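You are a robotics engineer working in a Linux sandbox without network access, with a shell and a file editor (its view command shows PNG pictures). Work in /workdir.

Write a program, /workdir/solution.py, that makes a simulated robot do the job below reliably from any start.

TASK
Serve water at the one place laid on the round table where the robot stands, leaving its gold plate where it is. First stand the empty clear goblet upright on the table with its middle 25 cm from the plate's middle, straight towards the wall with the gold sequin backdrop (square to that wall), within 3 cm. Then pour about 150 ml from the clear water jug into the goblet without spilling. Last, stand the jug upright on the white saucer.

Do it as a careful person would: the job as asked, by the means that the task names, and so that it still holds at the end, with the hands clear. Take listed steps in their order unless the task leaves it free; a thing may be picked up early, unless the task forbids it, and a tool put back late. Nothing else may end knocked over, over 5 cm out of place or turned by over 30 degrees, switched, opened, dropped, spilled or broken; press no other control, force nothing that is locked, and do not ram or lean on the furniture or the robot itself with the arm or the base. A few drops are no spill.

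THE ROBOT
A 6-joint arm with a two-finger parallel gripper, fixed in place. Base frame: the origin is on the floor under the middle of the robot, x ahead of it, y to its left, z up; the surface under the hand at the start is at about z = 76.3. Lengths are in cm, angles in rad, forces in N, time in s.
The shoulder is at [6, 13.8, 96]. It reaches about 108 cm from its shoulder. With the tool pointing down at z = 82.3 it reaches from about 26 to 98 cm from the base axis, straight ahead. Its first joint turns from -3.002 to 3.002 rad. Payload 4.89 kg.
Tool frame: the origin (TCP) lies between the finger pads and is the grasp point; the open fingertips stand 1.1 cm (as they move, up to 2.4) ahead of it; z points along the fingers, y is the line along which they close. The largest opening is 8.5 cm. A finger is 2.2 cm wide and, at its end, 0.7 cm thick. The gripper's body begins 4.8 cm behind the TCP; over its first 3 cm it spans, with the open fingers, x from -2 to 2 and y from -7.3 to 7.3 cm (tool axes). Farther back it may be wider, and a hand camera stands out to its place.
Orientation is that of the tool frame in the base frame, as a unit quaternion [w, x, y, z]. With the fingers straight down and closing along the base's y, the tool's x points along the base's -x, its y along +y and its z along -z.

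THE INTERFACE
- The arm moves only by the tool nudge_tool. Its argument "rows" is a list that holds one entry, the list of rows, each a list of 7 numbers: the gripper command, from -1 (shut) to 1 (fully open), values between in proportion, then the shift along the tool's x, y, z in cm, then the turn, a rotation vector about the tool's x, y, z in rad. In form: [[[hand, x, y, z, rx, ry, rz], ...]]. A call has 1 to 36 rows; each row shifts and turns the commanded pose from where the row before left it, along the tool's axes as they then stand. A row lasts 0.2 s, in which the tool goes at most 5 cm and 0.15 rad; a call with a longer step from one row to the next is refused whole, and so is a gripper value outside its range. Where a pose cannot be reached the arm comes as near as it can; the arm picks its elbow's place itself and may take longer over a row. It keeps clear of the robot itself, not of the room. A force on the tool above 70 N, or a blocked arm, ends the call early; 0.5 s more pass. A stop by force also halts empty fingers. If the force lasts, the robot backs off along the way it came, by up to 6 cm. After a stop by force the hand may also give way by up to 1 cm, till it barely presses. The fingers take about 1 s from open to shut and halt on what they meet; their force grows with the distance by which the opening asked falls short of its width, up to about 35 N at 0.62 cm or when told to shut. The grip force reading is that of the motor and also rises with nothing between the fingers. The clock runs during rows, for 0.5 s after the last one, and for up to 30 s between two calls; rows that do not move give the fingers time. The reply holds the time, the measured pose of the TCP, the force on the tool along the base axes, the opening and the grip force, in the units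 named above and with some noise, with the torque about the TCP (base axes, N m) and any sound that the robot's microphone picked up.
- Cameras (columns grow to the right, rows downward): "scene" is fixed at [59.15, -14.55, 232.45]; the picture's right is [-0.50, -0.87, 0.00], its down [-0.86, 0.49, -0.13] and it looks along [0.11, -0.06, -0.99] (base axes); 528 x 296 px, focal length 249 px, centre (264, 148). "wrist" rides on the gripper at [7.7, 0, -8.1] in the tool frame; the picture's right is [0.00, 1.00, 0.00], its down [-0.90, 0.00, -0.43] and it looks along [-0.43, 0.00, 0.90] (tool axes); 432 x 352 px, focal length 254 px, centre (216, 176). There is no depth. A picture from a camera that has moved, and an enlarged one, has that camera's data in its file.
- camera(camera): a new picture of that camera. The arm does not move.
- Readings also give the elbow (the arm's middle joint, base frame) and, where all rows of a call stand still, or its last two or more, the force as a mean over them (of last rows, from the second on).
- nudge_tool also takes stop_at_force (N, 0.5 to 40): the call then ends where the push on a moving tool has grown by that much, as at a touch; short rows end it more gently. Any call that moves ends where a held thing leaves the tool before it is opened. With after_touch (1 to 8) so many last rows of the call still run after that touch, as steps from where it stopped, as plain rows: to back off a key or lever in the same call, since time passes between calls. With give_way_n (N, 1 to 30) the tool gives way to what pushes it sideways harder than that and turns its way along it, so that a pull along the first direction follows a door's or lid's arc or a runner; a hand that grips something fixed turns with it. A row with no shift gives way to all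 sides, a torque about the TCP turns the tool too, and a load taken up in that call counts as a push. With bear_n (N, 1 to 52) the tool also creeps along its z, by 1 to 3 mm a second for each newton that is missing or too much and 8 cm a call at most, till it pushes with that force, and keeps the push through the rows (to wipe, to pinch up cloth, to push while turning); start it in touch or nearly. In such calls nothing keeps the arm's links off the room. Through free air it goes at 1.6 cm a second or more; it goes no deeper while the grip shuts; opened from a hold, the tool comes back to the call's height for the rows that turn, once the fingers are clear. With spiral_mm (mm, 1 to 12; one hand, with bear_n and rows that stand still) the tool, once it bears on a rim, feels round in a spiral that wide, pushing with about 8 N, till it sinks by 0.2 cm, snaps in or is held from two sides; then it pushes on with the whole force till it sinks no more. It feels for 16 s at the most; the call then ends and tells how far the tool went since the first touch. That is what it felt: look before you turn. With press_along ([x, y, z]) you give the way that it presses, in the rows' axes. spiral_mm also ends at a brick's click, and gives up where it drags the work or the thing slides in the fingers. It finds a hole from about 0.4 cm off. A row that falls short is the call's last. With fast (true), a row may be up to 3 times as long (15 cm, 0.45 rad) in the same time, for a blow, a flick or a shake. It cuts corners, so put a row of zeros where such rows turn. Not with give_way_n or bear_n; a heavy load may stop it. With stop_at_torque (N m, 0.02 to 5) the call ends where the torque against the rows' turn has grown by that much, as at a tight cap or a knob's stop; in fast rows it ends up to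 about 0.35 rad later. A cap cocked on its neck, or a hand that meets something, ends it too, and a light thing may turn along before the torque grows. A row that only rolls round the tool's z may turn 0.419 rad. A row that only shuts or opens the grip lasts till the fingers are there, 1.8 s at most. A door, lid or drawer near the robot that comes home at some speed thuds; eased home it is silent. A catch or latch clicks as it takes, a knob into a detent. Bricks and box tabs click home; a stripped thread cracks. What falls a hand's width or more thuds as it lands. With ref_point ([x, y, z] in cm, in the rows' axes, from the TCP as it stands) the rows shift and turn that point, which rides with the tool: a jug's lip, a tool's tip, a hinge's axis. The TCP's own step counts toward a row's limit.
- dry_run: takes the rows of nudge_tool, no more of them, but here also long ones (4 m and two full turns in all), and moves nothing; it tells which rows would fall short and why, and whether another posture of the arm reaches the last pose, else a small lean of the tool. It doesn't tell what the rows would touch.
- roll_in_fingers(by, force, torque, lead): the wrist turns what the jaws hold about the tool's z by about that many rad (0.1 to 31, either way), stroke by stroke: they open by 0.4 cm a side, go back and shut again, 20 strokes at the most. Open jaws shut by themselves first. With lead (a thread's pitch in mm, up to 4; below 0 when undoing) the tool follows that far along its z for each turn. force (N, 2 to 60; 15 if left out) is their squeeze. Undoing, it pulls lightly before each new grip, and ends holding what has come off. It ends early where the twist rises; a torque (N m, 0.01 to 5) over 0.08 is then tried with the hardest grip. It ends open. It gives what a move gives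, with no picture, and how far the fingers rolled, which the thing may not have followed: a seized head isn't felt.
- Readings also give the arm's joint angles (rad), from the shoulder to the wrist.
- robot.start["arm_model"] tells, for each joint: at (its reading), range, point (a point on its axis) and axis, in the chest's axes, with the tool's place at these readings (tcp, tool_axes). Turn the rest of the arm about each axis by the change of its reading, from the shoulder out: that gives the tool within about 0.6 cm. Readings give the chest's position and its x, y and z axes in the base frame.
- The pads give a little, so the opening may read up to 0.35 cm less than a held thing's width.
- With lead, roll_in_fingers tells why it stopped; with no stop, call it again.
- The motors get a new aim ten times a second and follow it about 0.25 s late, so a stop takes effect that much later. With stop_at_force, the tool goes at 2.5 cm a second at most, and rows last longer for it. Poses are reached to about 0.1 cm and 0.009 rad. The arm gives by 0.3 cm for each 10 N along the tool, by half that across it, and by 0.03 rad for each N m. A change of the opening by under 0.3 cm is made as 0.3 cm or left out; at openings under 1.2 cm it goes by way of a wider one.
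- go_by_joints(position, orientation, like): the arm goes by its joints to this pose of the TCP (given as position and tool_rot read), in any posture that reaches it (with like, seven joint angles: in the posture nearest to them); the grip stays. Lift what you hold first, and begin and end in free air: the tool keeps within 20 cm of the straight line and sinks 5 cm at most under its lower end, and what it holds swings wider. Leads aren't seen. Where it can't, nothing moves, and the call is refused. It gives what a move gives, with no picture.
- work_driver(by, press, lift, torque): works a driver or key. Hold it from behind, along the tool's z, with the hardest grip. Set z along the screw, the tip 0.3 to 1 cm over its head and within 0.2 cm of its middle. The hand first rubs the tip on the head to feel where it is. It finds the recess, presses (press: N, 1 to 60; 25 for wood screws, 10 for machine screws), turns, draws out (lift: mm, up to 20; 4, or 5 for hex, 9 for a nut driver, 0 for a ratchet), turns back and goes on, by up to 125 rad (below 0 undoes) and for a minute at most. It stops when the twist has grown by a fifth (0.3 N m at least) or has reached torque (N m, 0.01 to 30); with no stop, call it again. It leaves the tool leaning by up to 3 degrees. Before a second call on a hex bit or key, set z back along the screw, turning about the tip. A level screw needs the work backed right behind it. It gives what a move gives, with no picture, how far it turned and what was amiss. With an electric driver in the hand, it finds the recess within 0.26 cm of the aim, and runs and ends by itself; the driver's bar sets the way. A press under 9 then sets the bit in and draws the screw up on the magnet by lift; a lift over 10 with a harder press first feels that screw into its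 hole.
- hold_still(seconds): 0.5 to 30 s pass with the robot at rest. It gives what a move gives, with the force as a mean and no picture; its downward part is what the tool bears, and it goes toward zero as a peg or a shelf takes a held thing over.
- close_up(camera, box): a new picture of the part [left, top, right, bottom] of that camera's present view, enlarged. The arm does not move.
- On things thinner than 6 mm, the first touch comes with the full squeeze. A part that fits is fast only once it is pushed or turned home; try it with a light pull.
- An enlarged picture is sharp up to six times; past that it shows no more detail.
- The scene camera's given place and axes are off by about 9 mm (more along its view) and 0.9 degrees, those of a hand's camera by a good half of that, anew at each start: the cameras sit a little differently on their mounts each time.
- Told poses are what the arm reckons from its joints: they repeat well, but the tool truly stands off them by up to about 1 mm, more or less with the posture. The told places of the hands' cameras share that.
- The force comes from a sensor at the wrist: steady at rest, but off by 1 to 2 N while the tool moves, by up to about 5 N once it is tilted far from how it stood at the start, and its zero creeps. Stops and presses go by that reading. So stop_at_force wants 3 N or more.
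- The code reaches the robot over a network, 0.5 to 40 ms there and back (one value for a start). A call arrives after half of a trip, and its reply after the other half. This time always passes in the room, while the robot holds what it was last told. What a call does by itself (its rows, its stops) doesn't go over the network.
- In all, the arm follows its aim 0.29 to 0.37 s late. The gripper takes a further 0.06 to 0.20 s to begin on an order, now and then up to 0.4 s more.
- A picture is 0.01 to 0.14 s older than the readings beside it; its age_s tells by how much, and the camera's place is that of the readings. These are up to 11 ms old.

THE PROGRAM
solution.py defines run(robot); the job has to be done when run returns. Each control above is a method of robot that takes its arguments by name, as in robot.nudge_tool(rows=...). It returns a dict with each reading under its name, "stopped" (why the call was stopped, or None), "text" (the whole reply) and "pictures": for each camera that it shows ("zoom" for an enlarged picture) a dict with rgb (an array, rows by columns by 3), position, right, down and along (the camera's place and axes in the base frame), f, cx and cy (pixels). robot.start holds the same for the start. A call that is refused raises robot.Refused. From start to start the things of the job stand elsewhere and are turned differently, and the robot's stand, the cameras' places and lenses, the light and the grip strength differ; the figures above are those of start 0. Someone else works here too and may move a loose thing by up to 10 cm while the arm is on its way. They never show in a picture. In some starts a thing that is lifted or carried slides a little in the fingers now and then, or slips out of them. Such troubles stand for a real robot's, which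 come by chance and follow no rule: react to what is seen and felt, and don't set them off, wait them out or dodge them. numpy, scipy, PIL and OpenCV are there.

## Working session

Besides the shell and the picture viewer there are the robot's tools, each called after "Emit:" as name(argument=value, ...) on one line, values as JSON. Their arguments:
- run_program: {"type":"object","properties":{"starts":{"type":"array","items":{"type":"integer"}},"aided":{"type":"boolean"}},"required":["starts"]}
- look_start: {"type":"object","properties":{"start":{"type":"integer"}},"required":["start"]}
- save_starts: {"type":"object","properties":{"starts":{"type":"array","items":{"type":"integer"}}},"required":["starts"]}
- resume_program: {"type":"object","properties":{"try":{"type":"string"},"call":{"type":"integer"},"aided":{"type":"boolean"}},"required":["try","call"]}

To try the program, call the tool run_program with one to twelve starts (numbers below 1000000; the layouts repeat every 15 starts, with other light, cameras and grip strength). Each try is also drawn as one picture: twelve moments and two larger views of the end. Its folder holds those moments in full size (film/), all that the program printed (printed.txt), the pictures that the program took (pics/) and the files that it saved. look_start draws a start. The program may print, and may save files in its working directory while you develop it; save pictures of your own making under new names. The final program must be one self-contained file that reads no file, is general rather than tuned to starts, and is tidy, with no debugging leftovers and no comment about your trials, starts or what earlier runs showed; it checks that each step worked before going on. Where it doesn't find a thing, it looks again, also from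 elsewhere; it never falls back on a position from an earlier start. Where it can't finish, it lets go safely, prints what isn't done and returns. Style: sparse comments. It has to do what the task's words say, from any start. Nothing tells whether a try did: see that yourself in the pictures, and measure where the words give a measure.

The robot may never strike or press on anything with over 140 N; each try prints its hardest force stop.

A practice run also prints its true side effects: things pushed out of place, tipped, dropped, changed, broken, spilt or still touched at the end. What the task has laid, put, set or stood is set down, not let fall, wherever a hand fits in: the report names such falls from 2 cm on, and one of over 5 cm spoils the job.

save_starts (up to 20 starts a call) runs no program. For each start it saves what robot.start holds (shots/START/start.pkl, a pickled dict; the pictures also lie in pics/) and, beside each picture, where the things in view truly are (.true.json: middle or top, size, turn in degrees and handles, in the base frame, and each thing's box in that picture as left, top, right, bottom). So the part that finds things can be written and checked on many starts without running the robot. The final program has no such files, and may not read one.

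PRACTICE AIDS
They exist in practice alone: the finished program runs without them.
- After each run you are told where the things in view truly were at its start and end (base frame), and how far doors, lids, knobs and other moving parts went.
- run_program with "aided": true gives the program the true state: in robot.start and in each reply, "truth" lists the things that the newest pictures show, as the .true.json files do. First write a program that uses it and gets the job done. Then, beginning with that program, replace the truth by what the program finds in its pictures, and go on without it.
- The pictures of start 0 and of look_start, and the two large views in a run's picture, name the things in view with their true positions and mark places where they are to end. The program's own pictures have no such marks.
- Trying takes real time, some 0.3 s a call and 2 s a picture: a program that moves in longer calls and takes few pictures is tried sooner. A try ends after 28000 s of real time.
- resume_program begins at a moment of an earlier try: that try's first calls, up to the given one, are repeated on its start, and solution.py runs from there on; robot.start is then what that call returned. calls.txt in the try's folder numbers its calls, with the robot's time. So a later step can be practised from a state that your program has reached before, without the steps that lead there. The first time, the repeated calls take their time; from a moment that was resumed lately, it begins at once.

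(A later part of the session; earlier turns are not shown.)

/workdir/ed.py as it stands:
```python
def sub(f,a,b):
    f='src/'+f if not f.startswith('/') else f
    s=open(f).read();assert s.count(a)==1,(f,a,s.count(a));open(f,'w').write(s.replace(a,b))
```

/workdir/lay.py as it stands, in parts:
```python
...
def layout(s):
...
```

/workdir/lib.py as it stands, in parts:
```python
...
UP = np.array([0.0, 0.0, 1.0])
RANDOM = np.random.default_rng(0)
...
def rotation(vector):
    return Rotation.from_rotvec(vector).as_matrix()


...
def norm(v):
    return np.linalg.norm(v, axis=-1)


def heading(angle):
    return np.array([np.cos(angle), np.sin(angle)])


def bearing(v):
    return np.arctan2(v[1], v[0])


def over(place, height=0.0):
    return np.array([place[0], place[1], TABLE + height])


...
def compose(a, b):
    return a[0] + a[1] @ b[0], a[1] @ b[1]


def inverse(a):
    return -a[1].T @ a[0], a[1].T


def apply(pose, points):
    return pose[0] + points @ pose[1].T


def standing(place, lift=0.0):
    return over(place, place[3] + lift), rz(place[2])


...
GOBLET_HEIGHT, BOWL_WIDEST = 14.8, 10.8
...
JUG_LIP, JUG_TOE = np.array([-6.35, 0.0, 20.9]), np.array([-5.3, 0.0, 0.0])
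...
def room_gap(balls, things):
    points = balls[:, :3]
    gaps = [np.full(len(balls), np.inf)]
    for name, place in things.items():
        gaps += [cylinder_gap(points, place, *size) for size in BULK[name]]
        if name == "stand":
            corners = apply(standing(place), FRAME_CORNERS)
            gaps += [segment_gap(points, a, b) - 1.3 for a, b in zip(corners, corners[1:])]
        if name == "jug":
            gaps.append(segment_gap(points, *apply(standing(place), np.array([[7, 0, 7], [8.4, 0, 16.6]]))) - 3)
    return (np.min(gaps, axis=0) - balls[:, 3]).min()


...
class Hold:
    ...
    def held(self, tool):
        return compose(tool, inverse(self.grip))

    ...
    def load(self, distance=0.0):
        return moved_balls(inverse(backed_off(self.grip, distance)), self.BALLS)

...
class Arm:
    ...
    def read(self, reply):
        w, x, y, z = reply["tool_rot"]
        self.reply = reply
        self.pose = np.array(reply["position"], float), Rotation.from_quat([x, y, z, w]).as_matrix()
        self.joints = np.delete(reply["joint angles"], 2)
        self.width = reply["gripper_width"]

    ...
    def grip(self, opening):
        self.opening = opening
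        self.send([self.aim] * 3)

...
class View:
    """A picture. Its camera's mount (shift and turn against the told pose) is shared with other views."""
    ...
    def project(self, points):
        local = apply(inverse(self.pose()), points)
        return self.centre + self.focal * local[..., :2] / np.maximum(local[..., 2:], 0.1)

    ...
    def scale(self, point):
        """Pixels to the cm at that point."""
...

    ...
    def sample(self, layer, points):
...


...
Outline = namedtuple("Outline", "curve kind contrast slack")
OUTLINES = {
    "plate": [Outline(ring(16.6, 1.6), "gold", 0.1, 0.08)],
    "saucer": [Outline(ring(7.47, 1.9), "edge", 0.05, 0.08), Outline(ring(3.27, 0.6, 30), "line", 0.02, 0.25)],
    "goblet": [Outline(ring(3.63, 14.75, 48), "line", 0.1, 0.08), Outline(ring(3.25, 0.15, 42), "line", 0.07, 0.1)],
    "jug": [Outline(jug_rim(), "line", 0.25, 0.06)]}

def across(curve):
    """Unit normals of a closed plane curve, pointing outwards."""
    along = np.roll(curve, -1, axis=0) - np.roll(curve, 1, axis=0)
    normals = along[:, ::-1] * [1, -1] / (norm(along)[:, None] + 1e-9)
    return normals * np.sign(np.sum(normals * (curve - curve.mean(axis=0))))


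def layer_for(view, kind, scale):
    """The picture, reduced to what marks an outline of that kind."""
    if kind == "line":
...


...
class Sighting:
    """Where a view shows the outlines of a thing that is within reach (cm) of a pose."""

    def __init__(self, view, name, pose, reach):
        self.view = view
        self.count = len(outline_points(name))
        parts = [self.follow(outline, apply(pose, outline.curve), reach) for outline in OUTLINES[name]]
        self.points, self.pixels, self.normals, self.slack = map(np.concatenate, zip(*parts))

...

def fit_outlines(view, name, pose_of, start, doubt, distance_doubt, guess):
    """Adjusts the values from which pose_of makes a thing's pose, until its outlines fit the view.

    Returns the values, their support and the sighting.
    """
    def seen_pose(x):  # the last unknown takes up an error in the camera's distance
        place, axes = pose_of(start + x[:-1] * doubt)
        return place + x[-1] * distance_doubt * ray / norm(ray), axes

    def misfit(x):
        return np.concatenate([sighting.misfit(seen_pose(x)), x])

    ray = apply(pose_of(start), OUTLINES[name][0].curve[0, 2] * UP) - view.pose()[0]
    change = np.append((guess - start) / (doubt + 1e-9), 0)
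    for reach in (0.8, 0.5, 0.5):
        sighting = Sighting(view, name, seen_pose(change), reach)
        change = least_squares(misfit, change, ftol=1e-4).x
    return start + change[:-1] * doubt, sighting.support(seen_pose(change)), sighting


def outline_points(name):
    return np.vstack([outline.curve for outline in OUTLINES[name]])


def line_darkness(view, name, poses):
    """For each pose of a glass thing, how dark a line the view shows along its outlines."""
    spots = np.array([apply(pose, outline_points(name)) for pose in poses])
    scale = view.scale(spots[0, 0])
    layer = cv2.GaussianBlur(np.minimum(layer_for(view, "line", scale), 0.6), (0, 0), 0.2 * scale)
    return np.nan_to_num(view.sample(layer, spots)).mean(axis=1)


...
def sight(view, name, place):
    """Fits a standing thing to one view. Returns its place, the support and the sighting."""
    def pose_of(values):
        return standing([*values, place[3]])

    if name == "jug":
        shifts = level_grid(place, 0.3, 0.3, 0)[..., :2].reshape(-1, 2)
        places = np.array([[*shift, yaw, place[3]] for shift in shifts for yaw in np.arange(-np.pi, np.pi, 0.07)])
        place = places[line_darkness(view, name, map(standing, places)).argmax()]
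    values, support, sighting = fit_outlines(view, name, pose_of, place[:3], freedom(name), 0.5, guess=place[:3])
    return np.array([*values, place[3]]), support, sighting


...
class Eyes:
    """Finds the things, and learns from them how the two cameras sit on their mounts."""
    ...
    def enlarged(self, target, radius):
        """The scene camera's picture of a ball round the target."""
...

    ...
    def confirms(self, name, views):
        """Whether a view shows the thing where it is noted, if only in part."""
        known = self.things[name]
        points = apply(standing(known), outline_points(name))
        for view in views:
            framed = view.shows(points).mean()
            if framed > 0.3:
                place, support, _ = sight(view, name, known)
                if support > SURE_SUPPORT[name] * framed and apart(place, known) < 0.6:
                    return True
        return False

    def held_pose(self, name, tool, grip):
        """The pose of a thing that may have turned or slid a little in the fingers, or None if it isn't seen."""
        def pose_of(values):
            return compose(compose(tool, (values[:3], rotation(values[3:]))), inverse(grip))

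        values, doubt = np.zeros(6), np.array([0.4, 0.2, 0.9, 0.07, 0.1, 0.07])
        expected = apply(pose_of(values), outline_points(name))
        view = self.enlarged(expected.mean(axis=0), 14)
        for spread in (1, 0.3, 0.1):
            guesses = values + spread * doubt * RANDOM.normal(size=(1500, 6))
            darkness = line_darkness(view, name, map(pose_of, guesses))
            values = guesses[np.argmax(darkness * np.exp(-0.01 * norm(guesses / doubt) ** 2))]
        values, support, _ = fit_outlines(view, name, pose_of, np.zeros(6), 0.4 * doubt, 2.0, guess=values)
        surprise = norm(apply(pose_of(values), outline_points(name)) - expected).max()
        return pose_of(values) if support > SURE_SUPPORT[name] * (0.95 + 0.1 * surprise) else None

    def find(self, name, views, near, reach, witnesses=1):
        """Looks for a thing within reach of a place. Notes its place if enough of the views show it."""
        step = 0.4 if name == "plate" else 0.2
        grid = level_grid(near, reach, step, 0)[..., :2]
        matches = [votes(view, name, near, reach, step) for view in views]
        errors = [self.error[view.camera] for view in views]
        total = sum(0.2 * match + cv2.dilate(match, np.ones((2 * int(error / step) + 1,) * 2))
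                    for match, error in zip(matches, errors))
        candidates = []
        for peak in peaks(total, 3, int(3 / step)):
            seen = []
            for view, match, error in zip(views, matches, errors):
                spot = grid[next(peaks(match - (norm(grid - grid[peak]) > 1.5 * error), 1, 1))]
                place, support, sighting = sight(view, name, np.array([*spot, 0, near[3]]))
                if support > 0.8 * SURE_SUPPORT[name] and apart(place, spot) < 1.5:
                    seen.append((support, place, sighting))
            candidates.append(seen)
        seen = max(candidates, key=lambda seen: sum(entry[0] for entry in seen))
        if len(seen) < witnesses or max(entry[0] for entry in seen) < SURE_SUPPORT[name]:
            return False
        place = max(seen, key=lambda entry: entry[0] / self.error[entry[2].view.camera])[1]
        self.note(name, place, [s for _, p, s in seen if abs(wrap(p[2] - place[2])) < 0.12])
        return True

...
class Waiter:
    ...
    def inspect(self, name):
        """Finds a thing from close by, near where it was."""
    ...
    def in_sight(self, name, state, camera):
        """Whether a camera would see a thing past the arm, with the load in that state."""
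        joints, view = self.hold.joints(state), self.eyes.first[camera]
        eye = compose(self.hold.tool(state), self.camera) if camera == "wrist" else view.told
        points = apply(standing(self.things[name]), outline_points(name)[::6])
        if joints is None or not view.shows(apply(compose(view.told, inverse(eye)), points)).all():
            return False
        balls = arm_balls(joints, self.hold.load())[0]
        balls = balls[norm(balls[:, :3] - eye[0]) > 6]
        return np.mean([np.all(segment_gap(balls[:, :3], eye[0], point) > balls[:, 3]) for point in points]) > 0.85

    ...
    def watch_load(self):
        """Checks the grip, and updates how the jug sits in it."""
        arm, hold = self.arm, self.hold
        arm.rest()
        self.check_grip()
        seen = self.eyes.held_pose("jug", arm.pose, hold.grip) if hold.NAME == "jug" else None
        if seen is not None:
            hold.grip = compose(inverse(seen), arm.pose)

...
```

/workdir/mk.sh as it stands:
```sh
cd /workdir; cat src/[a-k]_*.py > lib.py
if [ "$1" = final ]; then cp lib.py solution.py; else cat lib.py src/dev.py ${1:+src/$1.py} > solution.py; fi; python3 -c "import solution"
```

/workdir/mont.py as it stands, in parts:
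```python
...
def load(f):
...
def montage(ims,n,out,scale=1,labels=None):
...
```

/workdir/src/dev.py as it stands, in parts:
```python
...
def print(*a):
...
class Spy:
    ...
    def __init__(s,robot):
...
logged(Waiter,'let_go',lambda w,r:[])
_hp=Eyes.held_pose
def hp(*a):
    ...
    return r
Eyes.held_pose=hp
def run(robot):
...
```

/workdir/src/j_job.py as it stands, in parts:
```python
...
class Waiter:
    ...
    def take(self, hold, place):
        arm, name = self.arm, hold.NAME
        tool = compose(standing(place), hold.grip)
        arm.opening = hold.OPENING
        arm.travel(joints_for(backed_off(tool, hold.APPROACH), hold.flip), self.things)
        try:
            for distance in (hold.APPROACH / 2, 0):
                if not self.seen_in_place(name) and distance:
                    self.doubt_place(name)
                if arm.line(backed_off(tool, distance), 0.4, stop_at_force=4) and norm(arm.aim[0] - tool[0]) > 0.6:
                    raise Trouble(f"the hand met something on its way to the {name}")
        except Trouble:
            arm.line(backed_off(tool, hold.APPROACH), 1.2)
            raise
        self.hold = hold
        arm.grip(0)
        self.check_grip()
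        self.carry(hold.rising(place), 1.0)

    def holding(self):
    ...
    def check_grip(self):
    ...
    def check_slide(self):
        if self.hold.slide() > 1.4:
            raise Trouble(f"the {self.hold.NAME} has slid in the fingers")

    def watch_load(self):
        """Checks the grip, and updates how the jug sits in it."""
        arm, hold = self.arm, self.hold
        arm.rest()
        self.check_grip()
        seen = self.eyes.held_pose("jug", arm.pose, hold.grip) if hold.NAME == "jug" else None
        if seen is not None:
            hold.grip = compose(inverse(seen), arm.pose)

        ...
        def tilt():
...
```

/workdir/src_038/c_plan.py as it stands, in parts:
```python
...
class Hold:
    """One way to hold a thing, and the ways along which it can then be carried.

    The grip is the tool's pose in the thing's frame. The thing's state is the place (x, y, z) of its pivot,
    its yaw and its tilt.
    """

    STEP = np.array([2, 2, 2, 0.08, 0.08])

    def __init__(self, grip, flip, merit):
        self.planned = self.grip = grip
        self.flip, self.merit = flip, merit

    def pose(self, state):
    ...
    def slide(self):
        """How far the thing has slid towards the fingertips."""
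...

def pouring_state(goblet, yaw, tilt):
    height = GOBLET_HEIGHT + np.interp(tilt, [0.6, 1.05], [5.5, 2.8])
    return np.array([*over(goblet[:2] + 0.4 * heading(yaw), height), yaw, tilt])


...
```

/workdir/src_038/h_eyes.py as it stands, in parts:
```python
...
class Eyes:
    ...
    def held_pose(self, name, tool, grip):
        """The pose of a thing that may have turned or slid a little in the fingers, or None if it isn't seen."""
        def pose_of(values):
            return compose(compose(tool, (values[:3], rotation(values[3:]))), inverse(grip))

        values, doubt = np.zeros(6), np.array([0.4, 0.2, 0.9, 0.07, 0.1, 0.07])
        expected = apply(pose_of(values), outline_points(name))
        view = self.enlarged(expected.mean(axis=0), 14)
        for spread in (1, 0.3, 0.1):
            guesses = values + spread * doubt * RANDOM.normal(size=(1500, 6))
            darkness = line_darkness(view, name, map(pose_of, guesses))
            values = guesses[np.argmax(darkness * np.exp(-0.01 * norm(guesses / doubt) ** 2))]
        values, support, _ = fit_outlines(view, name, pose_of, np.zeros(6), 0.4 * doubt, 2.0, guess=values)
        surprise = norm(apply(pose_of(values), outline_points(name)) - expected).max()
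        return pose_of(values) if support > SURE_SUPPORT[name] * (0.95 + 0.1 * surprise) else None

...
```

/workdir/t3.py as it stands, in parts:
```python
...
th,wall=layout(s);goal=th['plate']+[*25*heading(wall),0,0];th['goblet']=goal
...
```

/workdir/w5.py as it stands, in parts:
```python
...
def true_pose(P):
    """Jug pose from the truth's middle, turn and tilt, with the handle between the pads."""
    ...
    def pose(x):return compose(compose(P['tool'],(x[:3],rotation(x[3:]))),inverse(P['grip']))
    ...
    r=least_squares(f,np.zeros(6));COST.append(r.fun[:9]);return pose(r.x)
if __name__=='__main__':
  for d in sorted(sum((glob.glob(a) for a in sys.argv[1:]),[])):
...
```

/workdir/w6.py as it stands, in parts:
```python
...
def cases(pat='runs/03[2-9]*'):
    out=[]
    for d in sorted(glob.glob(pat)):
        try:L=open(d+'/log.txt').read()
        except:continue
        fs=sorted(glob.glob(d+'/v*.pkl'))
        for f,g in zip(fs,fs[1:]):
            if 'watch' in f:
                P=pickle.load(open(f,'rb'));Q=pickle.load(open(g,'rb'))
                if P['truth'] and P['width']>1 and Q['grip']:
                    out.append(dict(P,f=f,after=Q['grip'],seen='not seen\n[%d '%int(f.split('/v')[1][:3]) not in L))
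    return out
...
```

View /workdir/pics/m.png

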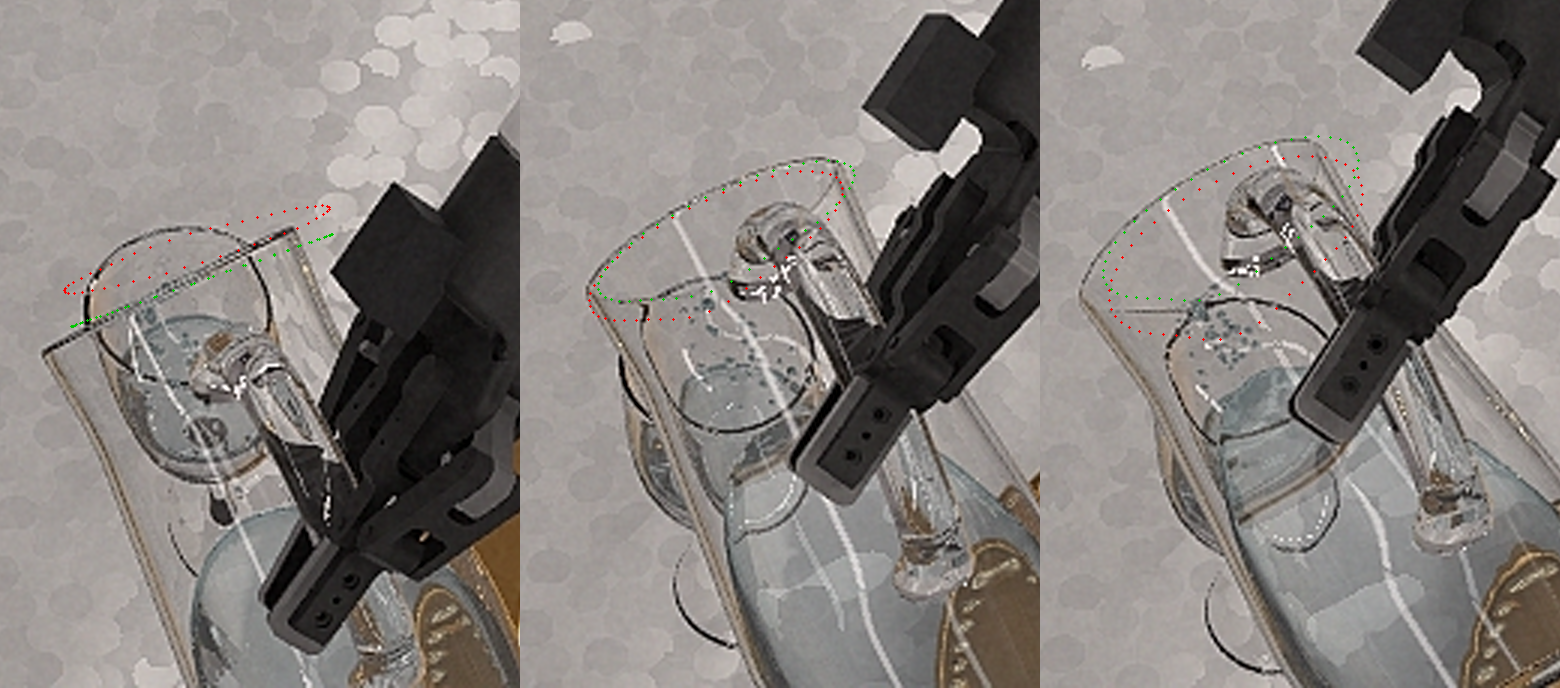

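```bash
cd /workdir && sed -i 's/dict(P,f=f,/dict(P,file=f,/' w6.py && cat > w7.py <<'E'
import pickle,glob
from mont import *
from lib import *
from w6 import cases
from w5 import true_pose
D=cases()
for P in D:P['true']=true_pose(P)
pickle.dump(D,open('/tmp/held.pkl','wb'));print(len(D),sum(P['seen'] for P in D))
acc={k:[] for k in range(4)}
r,z=np.meshgrid(np.arange(-9,9,.05),np.arange(24,-3,-.05))
for P in D:
    v=View(P,'scene',P['mounts']);eye=apply(inverse(P['true']),v.pose()[0]);s=np.cross(eye,UP);s/=norm(s)
    pts=apply(P['true'],r[...,None]*s+z[...,None]*UP)
    k=2*(P['truth']['jug']['tilt']>58)
    acc[k].append(v.sample(np.minimum(layer_for(v,'line',v.scale(P['true'][0])),.4),pts));acc[k+1].append(v.sample(v.light,pts))
ims=[]
for k in acc:
    m=np.nanmedian(acc[k],0);m=np.nan_to_num(255-m*1200 if k%2==0 else 128+(m-np.nanmedian(m))*500)
    im=cv2.cvtColor(np.uint8(np.clip(m,0,255)),cv2.COLOR_GRAY2BGR)
    for a in (-6,-5,5,6):im[::6,int((a+9)/.05)]=0,0,255
    for a in range(0,22,3):im[int((24-a)/.05),::6]=0,0,255
    ims.append(im)
montage(ims,4,'pics/m.png')
m=np.nanmedian(acc[0]+acc[2],0)
for zz in range(0,21,2):
    row=np.nan_to_num(m[int((24-zz-.5)/.05)]);print(zz+.5,['%.2f %.2f'%(r[0,a+row[a:b].argmax()],row[a:b].max()) for a,b in((40,100),(260,320))])
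E
python3 w7.py 2>&1 | grep -v -i warn
```

```text
401 338
0.5 ['-5.15 0.05', '5.10 0.05']
2.5 ['-5.20 0.08', '5.05 0.10']
4.5 ['-5.40 0.06', '5.30 0.07']
6.5 ['-5.50 0.07', '5.30 0.09']
8.5 ['-5.45 0.07', '4.85 0.08']
10.5 ['-5.25 0.08', '5.20 0.10']
12.5 ['-5.00 0.09', '5.00 0.12']
14.5 ['-4.85 0.09', '4.80 0.11']
16.5 ['-4.55 0.10', '4.40 0.10']
18.5 ['-4.65 0.15', '4.55 0.15']
20.5 ['-4.85 0.26', '4.85 0.27']
```

View /workdir/pics/m.png

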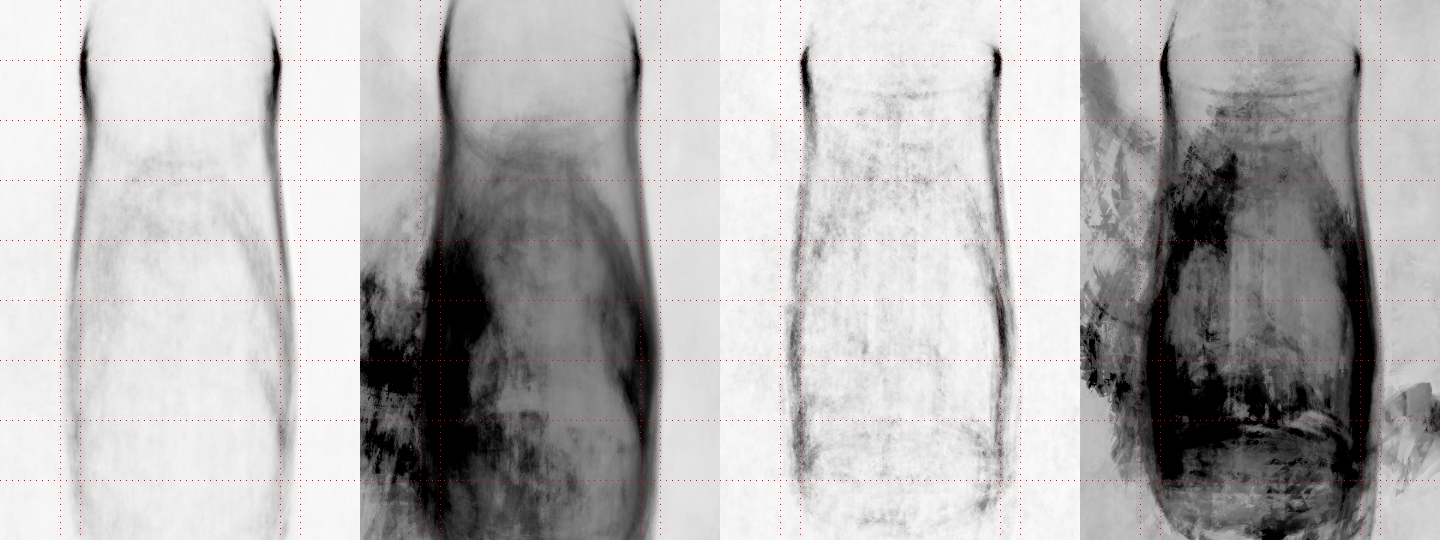

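```bash
cd /workdir && cp lib.py lib_old.py && grep -n "outline_points\|Sighting(\|line_darkness\|fit_outlines" src/*.py | cut -c1-150 && python3 - <<'E'
from ed import sub
f='g_fit.py'
sub(f,'def __init__(self, view, name, pose, reach):','def __init__(self, view, outlines, pose, reach):')
sub(f,'self.count = len(outline_points(name))','self.count = len(points_of(outlines))')
sub(f,'reach) for outline in OUTLINES[name]]','reach) for outline in outlines]')
sub(f,'def fit_outlines(view, name,','def fit_outlines(view, outlines,')
sub(f,'OUTLINES[name][0].curve[0, 2]','outlines[0].curve[0, 2]')
sub(f,'Sighting(view, name, seen','Sighting(view, outlines, seen')
sub(f,'''def outline_points(name):
    return np.vstack([outline.curve for outline in OUTLINES[name]])''','''def points_of(outlines):
    return np.vstack([outline.curve for outline in outlines])''')
sub(f,'def line_darkness(view, name, poses):','def line_darkness(view, outlines, poses):')
sub(f,'apply(pose, outline_points(name))','apply(pose, points_of(outlines))')
sub(f,'''    if name == "jug":
        shifts''','''    outlines = OUTLINES[name]
    if name == "jug":
        shifts''')
sub(f,'line_darkness(view, name, map','line_darkness(view, outlines, map')
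sub(f,'= fit_outlines(view, name,','= fit_outlines(view, outlines,')
sub('j_job.py','outline_points(name)[::6]','points_of(OUTLINES[name])[::6]')
sub('j_job.py','self.eyes.held_pose("jug", arm.pose','self.eyes.held_jug(arm.pose')
sub('dev.py','_hp=Eyes.held_pose','_hp=Eyes.held_jug');sub('dev.py','Eyes.held_pose=hp','Eyes.held_jug=hp')
f='h_eyes.py'
sub(f,'apply(standing(known), outline_points(name))','apply(standing(known), points_of(OUTLINES[name]))')
s=open('src/'+f).read();a=s.index('    def held_pose');b=s.index('    def find(')
s=s[:a]+'''    def held_jug(self, tool, grip):
        """The pose of the jug, which may have turned or slid a little in the fingers, or None if it isn't seen."""
        def pose_of(values):
            return compose(compose(tool, (values[:3], rotation(values[3:]))), inverse(grip))

        values, doubt = np.zeros(6), np.array([0.4, 0.2, 0.9, 0.07, 0.1, 0.07])
        expected = pose_of(values)
        view = self.enlarged(apply(expected, 15 * UP), 14)
        outlines = [*OUTLINES["jug"], jug_sides(apply(inverse(expected), view.pose()[0]))]
        for spread in (1, 0.3, 0.1):
            guesses = values + spread * doubt * RANDOM.normal(size=(1500, 6))
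            darkness = line_darkness(view, outlines, map(pose_of, guesses))
            values = guesses[np.argmax(darkness * np.exp(-0.01 * norm(guesses / doubt) ** 2))]
        values, support, _ = fit_outlines(view, outlines, pose_of, np.zeros(6), 0.4 * doubt, 2.0, guess=values)
        surprise = norm(apply(pose_of(values), JUG_LIP) - apply(expected, JUG_LIP))
        return pose_of(values) if support > 0.5 + 0.05 * surprise else None

'''+s[b:];open('src/'+f,'w').write(s)
sub('f_outline.py','''def across(curve):''','''def jug_sides(eye):
    """The outline that the jug's walls show to an eye at that point of the jug's frame."""
    heights = np.linspace(3, 18.5, 24)
    radii = np.interp(heights, [2.5, 6.5, 10.5, 17, 18.5], [5.15, 5.45, 5.25, 4.5, 4.6])
    side = np.column_stack([np.outer(radii, heading(bearing(eye) + np.pi / 2)), heights])
    return Outline(np.vstack([side, side[::-1] * [-1, -1, 1]]), "line", 0.15, 0.2)


def across(curve):''')
E
sh mk.sh; cat > w8.py <<'E'
import pickle,inspect,textwrap,sys,lib,lib_old,numpy as np
from lib import *
from multiprocessing import Pool
cv2.setNumThreads(1)
D=pickle.load(open('/tmp/held.pkl','rb'))
D=[P for k,P in enumerate(D) if not P['seen'] or k%4==0]
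def make(v):
    L=lib_old if v=='old' else lib
    s=textwrap.dedent(inspect.getsource(L.Eyes.held_pose if v=='old' else L.Eyes.held_jug))
    s=s[:s.index('    return pose_of(values) if')]+'    return pose_of(values),support,surprise\n'
    s=s.replace('held_pose(self, name, tool, grip)','held_jug(self, tool, grip, name="jug")')
    for a,b in V.get(v,[]):assert a in s;s=s.replace(a,b)
    ns=dict(vars(L));exec(s,ns);return ns['held_jug']
V={}
def one(a):
    v,k,rep=a;P=D[k];r=np.random.default_rng(k*9+rep)
    class E:enlarged=lambda *a:View(P,'scene',P['mounts'])
    g=P['grip']
    if rep:
        x=r.normal(size=6)*[.3,.1,.8,.05,.07,.05];g=compose(compose(inverse(P['true']),P['tool']),(x[:3],rotation(x[3:])))
    err=lambda p:norm(apply(p,JUG_LIP)-apply(P['true'],JUG_LIP))
    toe=lambda p:norm(apply(p,JUG_TOE)-apply(P['true'],JUG_TOE))
    p,s,u=make(v)(E(),P['tool'],g);p0=compose(P['tool'],inverse(g))
    return k,P['seen'],rep,err(p0),err(p),s,u,toe(p0),toe(p)
def report(R,a,b):
    ok=R[:,5]>a+b*R[:,6];e=np.where(ok,R[:,4],R[:,3]);t=np.where(ok,R[:,8],R[:,7]);o='%.2f %.2f'%(a,b)
    for seen in (1,0):
        for rep in (0,1):
            m=(R[:,1]==seen)&((R[:,2]>0)==rep);o+=' | acc %.2f rms %.2f >1.5 %.2f max %.1f toe %.2f'%(ok[m].mean(),(e[m]**2).mean()**.5,(e[m]>1.5).mean(),e[m].max(),(t[m]**2).mean()**.5)
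    print(o)
if __name__=='__main__':
  for v in sys.argv[1:]:
    with Pool() as p:R=np.array(p.map(one,[(v,k,rep) for k in range(len(D)) for rep in range(3)]))
    np.save('/tmp/R_%s.npy'%v,R);print(v)
    for a,b in [(.59,.06),(.5,.05),(.45,.05),(.4,.05),(.4,.08),(.3,.08),(0,0)]:report(R,a,b)
E
time python3 w8.py old new
```

```text
src/g_fit.py:6:        self.count = len(outline_points(name))
src/g_fit.py:38:def fit_outlines(view, name, pose_of, start, doubt, distance_doubt, guess):
src/g_fit.py:53:        sighting = Sighting(view, name, seen_pose(change), reach)
src/g_fit.py:58:def outline_points(name):
src/g_fit.py:62:def line_darkness(view, name, poses):
src/g_fit.py:64:    spots = np.array([apply(pose, outline_points(name)) for pose in poses])
src/g_fit.py:83:        place = places[line_darkness(view, name, map(standing, places)).argmax()]
src/g_fit.py:84:    values, support, sighting = fit_outlines(view, name, pose_of, place[:3], freedom(name), 0.5, guess=place[:3])
src/h_eyes.py:47:        points = apply(standing(known), outline_points(name))
src/h_eyes.py:62:        expected = apply(pose_of(values), outline_points(name))
src/h_eyes.py:66:            darkness = line_darkness(view, name, map(pose_of, guesses))
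src/h_eyes.py:68:        values, support, _ = fit_outlines(view, name, pose_of, np.zeros(6), 0.4 * doubt, 2.0, guess=values)
src/h_eyes.py:69:        surprise = norm(apply(pose_of(values), outline_points(name)) - expected).max()
src/j_job.py:103:        points = apply(standing(self.things[name]), outline_points(name)[::6])
old
0.59 0.06 | acc 1.00 rms 0.37 >1.5 0.00 max 0.9 toe 0.48 | acc 0.98 rms 0.64 >1.5 0.02 max 4.1 toe 0.62 | acc 0.02 rms 0.77 >1.5 0.05 max 2.6 toe 0.80 | acc 0.01 rms 1.70 >1.5 0.51 max 3.3 toe 1.70
0.50 0.05 | acc 1.00 rms 0.37 >1.5 0.00 max 0.9 toe 0.48 | acc 1.00 rms 0.45 >1.5 0.00 max 1.1 toe 0.50 | acc 0.10 rms 0.75 >1.5 0.05 max 2.6 toe 0.77 | acc 0.10 rms 1.67 >1.5 0.49 max 3.3 toe 1.66
0.45 0.05 | acc 1.00 rms 0.37 >1.5 0.00 max 0.9 toe 0.48 | acc 1.00 rms 0.45 >1.5 0.00 max 1.1 toe 0.50 | acc 0.17 rms 0.75 >1.5 0.05 max 2.6 toe 0.76 | acc 0.14 rms 1.66 >1.5 0.48 max 3.3 toe 1.63
0.40 0.05 | acc 1.00 rms 0.37 >1.5 0.00 max 0.9 toe 0.48 | acc 1.00 rms 0.45 >1.5 0.00 max 1.1 toe 0.50 | acc 0.25 rms 0.76 >1.5 0.05 max 2.6 toe 0.73 | acc 0.18 rms 1.62 >1.5 0.46 max 3.3 toe 1.61
0.40 0.08 | acc 1.00 rms 0.37 >1.5 0.00 max 0.9 toe 0.48 | acc 1.00 rms 0.45 >1.5 0.00 max 1.1 toe 0.50 | acc 0.17 rms 0.75 >1.5 0.05 max 2.6 toe 0.76 | acc 0.14 rms 1.66 >1.5 0.48 max 3.3 toe 1.63
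0.30 0.08 | acc 1.00 rms 0.37 >1.5 0.00 max 0.9 toe 0.48 | acc 1.00 rms 0.45 >1.5 0.00 max 1.1 toe 0.50 | acc 0.29 rms 0.77 >1.5 0.05 max 2.6 toe 0.76 | acc 0.24 rms 1.59 >1.5 0.43 max 3.3 toe 1.57
0.00 0.00 | acc 1.00 rms 0.37 >1.5 0.00 max 0.9 toe 0.48 | acc 1.00 rms 0.45 >1.5 0.00 max 1.1 toe 0.50 | acc 1.00 rms 2.42 >1.5 0.44 max 5.2 toe 2.50 | acc 1.00 rms 2.54 >1.5 0.49 max 7.3 toe 2.67
new
0.59 0.06 | acc 0.90 rms 0.58 >1.5 0.03 max 2.4 toe 0.65 | acc 0.78 rms 1.01 >1.5 0.15 max 4.1 toe 0.94 | acc 0.00 rms 0.78 >1.5 0.05 max 2.6 toe 0.81 | acc 0.00 rms 1.70 >1.5 0.51 max 3.3 toe 1.71
0.50 0.05 | acc 1.00 rms 0.39 >1.5 0.00 max 0.9 toe 0.50 | acc 0.97 rms 0.66 >1.5 0.02 max 4.1 toe 0.69 | acc 0.03 rms 0.77 >1.5 0.05 max 2.6 toe 0.80 | acc 0.05 rms 1.68 >1.5 0.49 max 3.3 toe 1.67
0.45 0.05 | acc 1.00 rms 0.39 >1.5 0.00 max 0.9 toe 0.50 | acc 0.98 rms 0.57 >1.5 0.01 max 3.1 toe 0.63 | acc 0.16 rms 0.77 >1.5 0.05 max 2.6 toe 0.78 | acc 0.13 rms 1.66 >1.5 0.48 max 3.3 toe 1.61
0.40 0.05 | acc 1.00 rms 0.39 >1.5 0.00 max 0.9 toe 0.50 | acc 0.99 rms 0.52 >1.5 0.01 max 3.1 toe 0.61 | acc 0.24 rms 0.77 >1.5 0.06 max 2.6 toe 0.78 | acc 0.18 rms 1.64 >1.5 0.47 max 3.3 toe 1.59
0.40 0.08 | acc 1.00 rms 0.39 >1.5 0.00 max 0.9 toe 0.50 | acc 0.98 rms 0.64 >1.5 0.02 max 4.1 toe 0.68 | acc 0.21 rms 0.76 >1.5 0.05 max 2.6 toe 0.78 | acc 0.14 rms 1.66 >1.5 0.48 max 3.3 toe 1.60
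0.30 0.08 | acc 1.00 rms 0.39 >1.5 0.00 max 0.9 toe 0.50 | acc 0.99 rms 0.52 >1.5 0.01 max 3.1 toe 0.61 | acc 0.40 rms 0.82 >1.5 0.10 max 2.6 toe 0.80 | acc 0.26 rms 1.59 >1.5 0.44 max 3.3 toe 1.58
0.00 0.00 | acc 1.00 rms 0.39 >1.5 0.00 max 0.9 toe 0.50 | acc 1.00 rms 0.47 >1.5 0.00 max 1.2 toe 0.57 | acc 1.00 rms 2.05 >1.5 0.41 max 5.7 toe 1.88 | acc 1.00 rms 2.12 >1.5 0.36 max 5.5 toe 2.06
real	1m15.424s
user	2m15.322s
sys	0m11.669s
```

```bash
cd /workdir && cat > w9.py <<'E'
from w8 import *
from mont import montage
R=np.load('/tmp/R_new.npy');ims=[];lab=[]
U=[k for k,P in enumerate(D) if not P['seen']]
for k in U[::2]:
    P=D[k];v=View(P,'scene',P['mounts']);p=P['true']
    out=[*OUTLINES['jug'],jug_sides(apply(inverse(p),v.pose()[0]))]
    s=Sighting(v,out,p,.5).support(p)
    im=np.ascontiguousarray(P['rgb'][:,:,::-1])
    for q in v.project(apply(p,points_of(out)[::3])):cv2.circle(im,tuple(np.int32(q)),0,(0,0,255),-1)
    ims.append(im[48:258,164:364]);r=R[R[:,0]==k]
    lab.append('%.2f '%s+' '.join('%.1f'%x for x in r[:,4]))
montage(ims,8,'pics/m.png',1,lab)
E
python3 w9.py
```

```text
(no output)
```

View /workdir/pics/m.png

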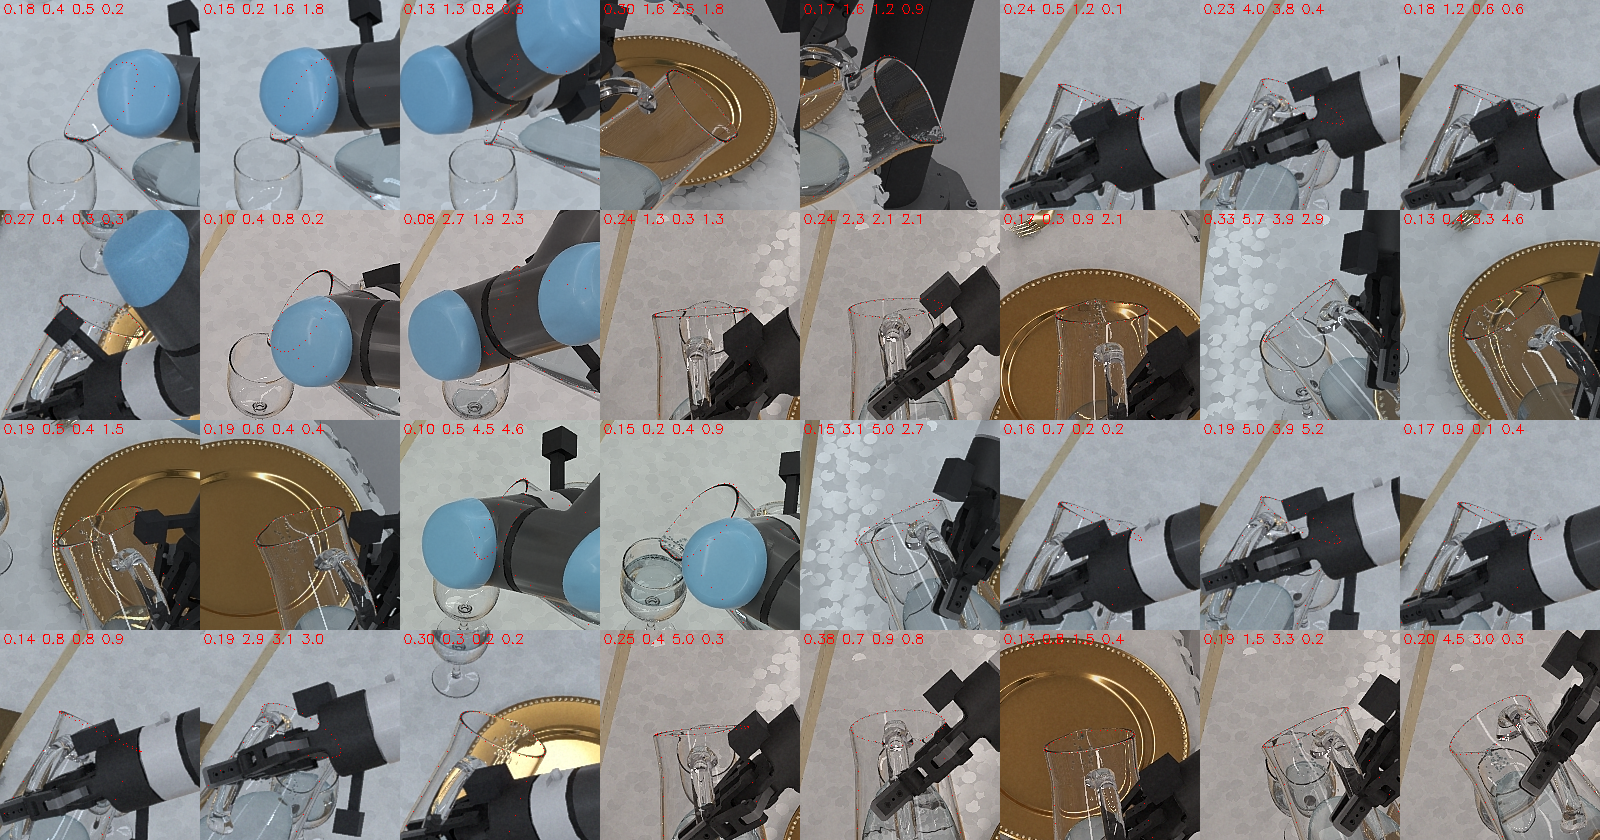

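```bash
cd /workdir && for f in f_outline g_fit h_eyes; do cp src_038/$f.py src/; done && python3 - <<'E'
from ed import sub
sub('dev.py','_hp=Eyes.held_jug','_hp=Eyes.held_pose');sub('dev.py','Eyes.held_jug=hp','Eyes.held_pose=hp')
f='j_job.py'
sub(f,'points_of(OUTLINES[name])[::6]','outline_points(name)[::6]')
sub(f,'self.eyes.held_jug(arm.pose','self.eyes.held_pose("jug", arm.pose')
sub('h_eyes.py','(0.95 + 0.1 * surprise)','(0.8 + 0.13 * surprise)')
sub(f,'''        arm.grip(0)
        self.check_grip()
''','''        arm.grip(0)
        self.check_grip()
        hold.width = arm.width
''')
sub(f,'if self.hold.slide() > 1.4:','if self.hold.slide() > 1.4 or abs(self.arm.width - self.hold.width) > 0.25:')
sub(f,'hold.grip = compose(inverse(seen), arm.pose)','hold.grip, hold.width = compose(inverse(seen), arm.pose), arm.width')
f='c_plan.py'
sub(f,'''        self.planned = self.grip = grip
''','''        self.planned = self.grip = grip
        self.width = None
''')
sub(f,'''    The grip is the tool's pose in the thing's frame. The thing's state is the place (x, y, z) of its pivot,
    its yaw and its tilt.''','''    The grip is the tool's pose in the thing's frame, the width the opening at which that was last known.
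    The thing's state is the place (x, y, z) of its pivot, its yaw and its tilt.''')
sub(f,'np.interp(tilt, [0.6, 1.05], [5.5, 2.8])','np.interp(tilt, [0.6, 1.17], [5.5, 2.1])')
E
cat > src/x14.py <<'E'
OFF={(78,0):(.4,0,5.5),(81,15):(2.4,0,2.1),(51,-52):(-1.2,0,2.1),(64,-58):(.4,2,2.1),(82,3):(.4,-2,2.1),(65,-60):(-2,0,2.1)}
def pouring_state(goblet,yaw,tilt):
    b,l,h=MINE[0]
    height=GOBLET_HEIGHT+np.interp(tilt,[.6,1.17],[5.5,h])
    return np.array([*over(goblet[:2]+b*heading(yaw)+l*heading(yaw+np.pi/2),height),yaw,tilt])
MINE=[]
_run=run
def run(robot):
    c=[t for t in robot.start['truth'] if t['name']=='water jug'][0]['centre']
    MINE.append(OFF[min(OFF,key=lambda k:norm(np.subtract(k,c[:2])))]);builtins.print(MINE)
    _run(robot)
ENOUGH=30
E
sh mk.sh x14; python3 - <<'E'
import numpy as np
R=np.load('/tmp/R_old.npy');ok=R[:,5]>.62*(.8+.13*R[:,6]);print(R[ok,4].max(),ok[R[:,1]==1].mean(),ok[R[:,1]==0].mean());b=R[R[:,4]>1.5];print(np.sort(b[:,5]-.62*(.8+.13*b[:,6]))[-4:])
E
```

```text
1.0662423260147145 0.9922480620155039 0.06349206349206349
[-0.2214935  -0.22092497 -0.12163752 -0.07660477]
```

Emit:
run_program(starts=[0,1,2,3,8,14], aided=true)

```text
start 0: the program ran to its end; ended at 352 s after 274 calls; force stops 0; side effects: none; picture: runs/040_start0/film.png
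truly, at the start (base frame, cm): goblet middle [74.3, -20.5, 83.7], turned -135.0 degrees; front round table top [91.9, -42.4, 76.3], turned -135.0 degrees; water jug middle [78.1, -0.3, 86.8], turned -45.0 degrees; saucer top [54.9, 13.9, 76.9], turned 41.0 degrees; saucer middle [54.9, 13.9, 77.3], turned 41.0 degrees
truly, at the end (base frame, cm): goblet middle [58.9, -26.7, 83.7], turned -135.0 degrees; front round table top [91.9, -42.4, 76.3], turned -135.0 degrees; water jug middle [55.4, 11.4, 88.1], turned -75.0 degrees; saucer middle [54.8, 13.9, 77.3], turned 40.0 degrees
truly, parts that move: flat-topped stand chandelier turns from -35 (shut) to 35 (open) degrees: 0 at the start, 0 to 0 on the way, 0 at the end
[(0.4, 0, 5.5)]
About 153 ml served.

start 1: the program ran to its end; ended at 381 s after 296 calls; force stops 0; side effects: none; picture: runs/040_start1/film.png
truly, at the start (base frame, cm): goblet middle [77.8, -17.0, 83.7], turned -135.0 degrees; front round table top [95.5, -38.9, 76.3], turned -135.0 degrees; water jug middle [81.2, 15.3, 86.8], turned 38.0 degrees; saucer top [58.0, 12.7, 76.9], turned -135.0 degrees; charger plate middle [42.4, -9.0, 77.2], turned -135.0 degrees; flat-topped centrepiece stand middle [93.3, -38.6, 133.3], turned -97.0 degrees
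truly, at the end (base frame, cm): goblet middle [60.4, -26.4, 83.7], turned -135.0 degrees; front round table top [95.5, -38.9, 76.3], turned -135.0 degrees; water jug middle [58.8, 15.2, 88.1], turned 74.0 degrees; charger plate middle [42.4, -9.0, 77.2], turned -135.0 degrees; flat-topped centrepiece stand middle [93.3, -38.6, 133.3], turned -97.0 degrees
truly, parts that move: flat-topped stand chandelier turns from -35 (shut) to 35 (open) degrees: 0 at the start, 0 to 0 on the way, 0 at the end
[(2.4, 0, 2.1)]
About 146 ml served.

start 2: the program ran to its end; ended at 385 s after 287 calls; force stops 0; side effects: spilled 15 ml or g; something was spilt; picture: runs/040_start2/film.png
truly, at the start (base frame, cm): goblet middle [43.0, -72.0, 83.7], turned 180.0 degrees; front round table top [40.0, -100.0, 76.3], turned 180.0 degrees; water jug middle [51.4, -51.9, 86.8], turned 178.0 degrees; saucer top [60.1, -34.1, 76.9], turned -2.0 degrees; charger plate middle [22.5, -45.8, 77.2], turned 180.0 degrees
truly, at the end (base frame, cm): goblet middle [23.0, -70.8, 83.7], turned 157.0 degrees; front round table top [40.0, -100.0, 76.3], turned 180.0 degrees; water jug middle [57.7, -34.6, 88.1], turned -165.0 degrees; saucer top [60.1, -34.1, 76.9], turned -2.0 degrees; charger plate middle [22.5, -45.8, 77.2], turned 180.0 degrees
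truly, parts that move: flat-topped stand chandelier turns from -35 (shut) to 35 (open) degrees: 0 at the start, 0 to 0 on the way, 0 at the end
[(-1.2, 0, 2.1)]
About 134 ml served.

start 3: the program ran to its end; ended at 365 s after 271 calls; force stops 0; side effects: none; picture: runs/040_start3/film.png
truly, at the start (base frame, cm): goblet middle [48.0, -77.0, 83.7], turned 180.0 degrees; front round table top [45.0, -105.0, 76.3], turned 180.0 degrees; water jug middle [63.9, -58.0, 86.8], turned -171.0 degrees; saucer top [64.0, -40.7, 76.9], turned -88.0 degrees
truly, at the end (base frame, cm): goblet middle [28.6, -72.6, 83.7], turned -178.0 degrees; front round table top [45.0, -105.0, 76.3], turned 180.0 degrees; water jug middle [62.1, -39.5, 88.1], turned 147.0 degrees
[(0.4, 2, 2.1)]
About 147 ml served.

start 8: the program ran to its end; ended at 372 s after 291 calls; force stops 0; side effects: none; picture: runs/040_start8/film.png
truly, at the start (base frame, cm): goblet middle [77.8, -17.0, 83.7], turned -135.0 degrees; front round table top [95.5, -38.9, 76.3], turned -135.0 degrees; water jug middle [81.6, 3.3, 86.8], turned -45.0 degrees; saucer top [67.5, 21.6, 76.9], turned -128.0 degrees; charger plate middle [43.5, -8.7, 77.2], turned -135.0 degrees
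truly, at the end (base frame, cm): goblet middle [62.0, -25.9, 83.7], turned -128.0 degrees; front round table top [95.5, -38.9, 76.3], turned -135.0 degrees; water jug middle [68.8, 19.9, 88.1], turned -51.0 degrees; charger plate middle [43.5, -8.7, 77.2], turned -135.0 degrees
truly, parts that move: flat-topped stand chandelier turns from -35 (shut) to 35 (open) degrees: 0 at the start, 0 to 0 on the way, 0 at the end
[(0.4, -2, 2.1)]
About 147 ml served.

start 14: the program ran to its end; ended at 356 s after 279 calls; force stops 0; side effects: spilled 47 ml or g; something was spilt; picture: runs/040_start14/film.png
truly, at the start (base frame, cm): goblet middle [48.0, -72.0, 83.7], turned 180.0 degrees; front round table top [45.0, -100.0, 76.3], turned 180.0 degrees; water jug middle [65.0, -60.4, 86.8], turned -90.0 degrees; saucer top [65.6, -36.9, 76.9], turned 91.0 degrees; saucer middle [65.6, -36.9, 77.3], turned 91.0 degrees
truly, at the end (base frame, cm): goblet middle [35.0, -67.2, 83.7], turned -179.0 degrees; front round table top [45.0, -100.0, 76.3], turned 180.0 degrees; water jug middle [64.4, -39.2, 88.2], turned -115.0 degrees; saucer middle [65.6, -36.9, 77.3], turned 89.0 degrees
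truly, parts that move: flat-topped stand chandelier turns from -35 (shut) to 35 (open) degrees: 0 at the start, 0 to 0 on the way, 0 at the end
[(-2, 0, 2.1)]
About 102 ml served.
```

```bash
cd /workdir && python3 - <<'E'
from ed import sub
sub('c_plan.py','goblet[:2] + 0.4 * heading(yaw)','goblet[:2] + 1.3 * heading(yaw)')
sub('c_plan.py','''def pouring_state(goblet, yaw, tilt):
''','''def pouring_state(goblet, yaw, tilt):
    """The lip stays short of the goblet's middle, since the stream arcs forwards."""
''')
E
sh mk.sh final; python3 unused.py; rm -rf src_041; cp -r src src_041; cat > chk.py <<'E'
"""usage: chk.py start:x,y ...  -> goblet's distance from its goal"""
import sys,numpy as np
from lay import layout
for a in sys.argv[1:]:
    s,p=a.split(':');th,w=layout(int(s)%15);print(s,'%.1f'%np.linalg.norm(th['plate'][:2]+25*np.array([np.cos(w),np.sin(w)])-eval(p)),end=' | ')
E
```

```text
unused {'_', 'run'} undefined set()
self undefined set()
[] 1483
```

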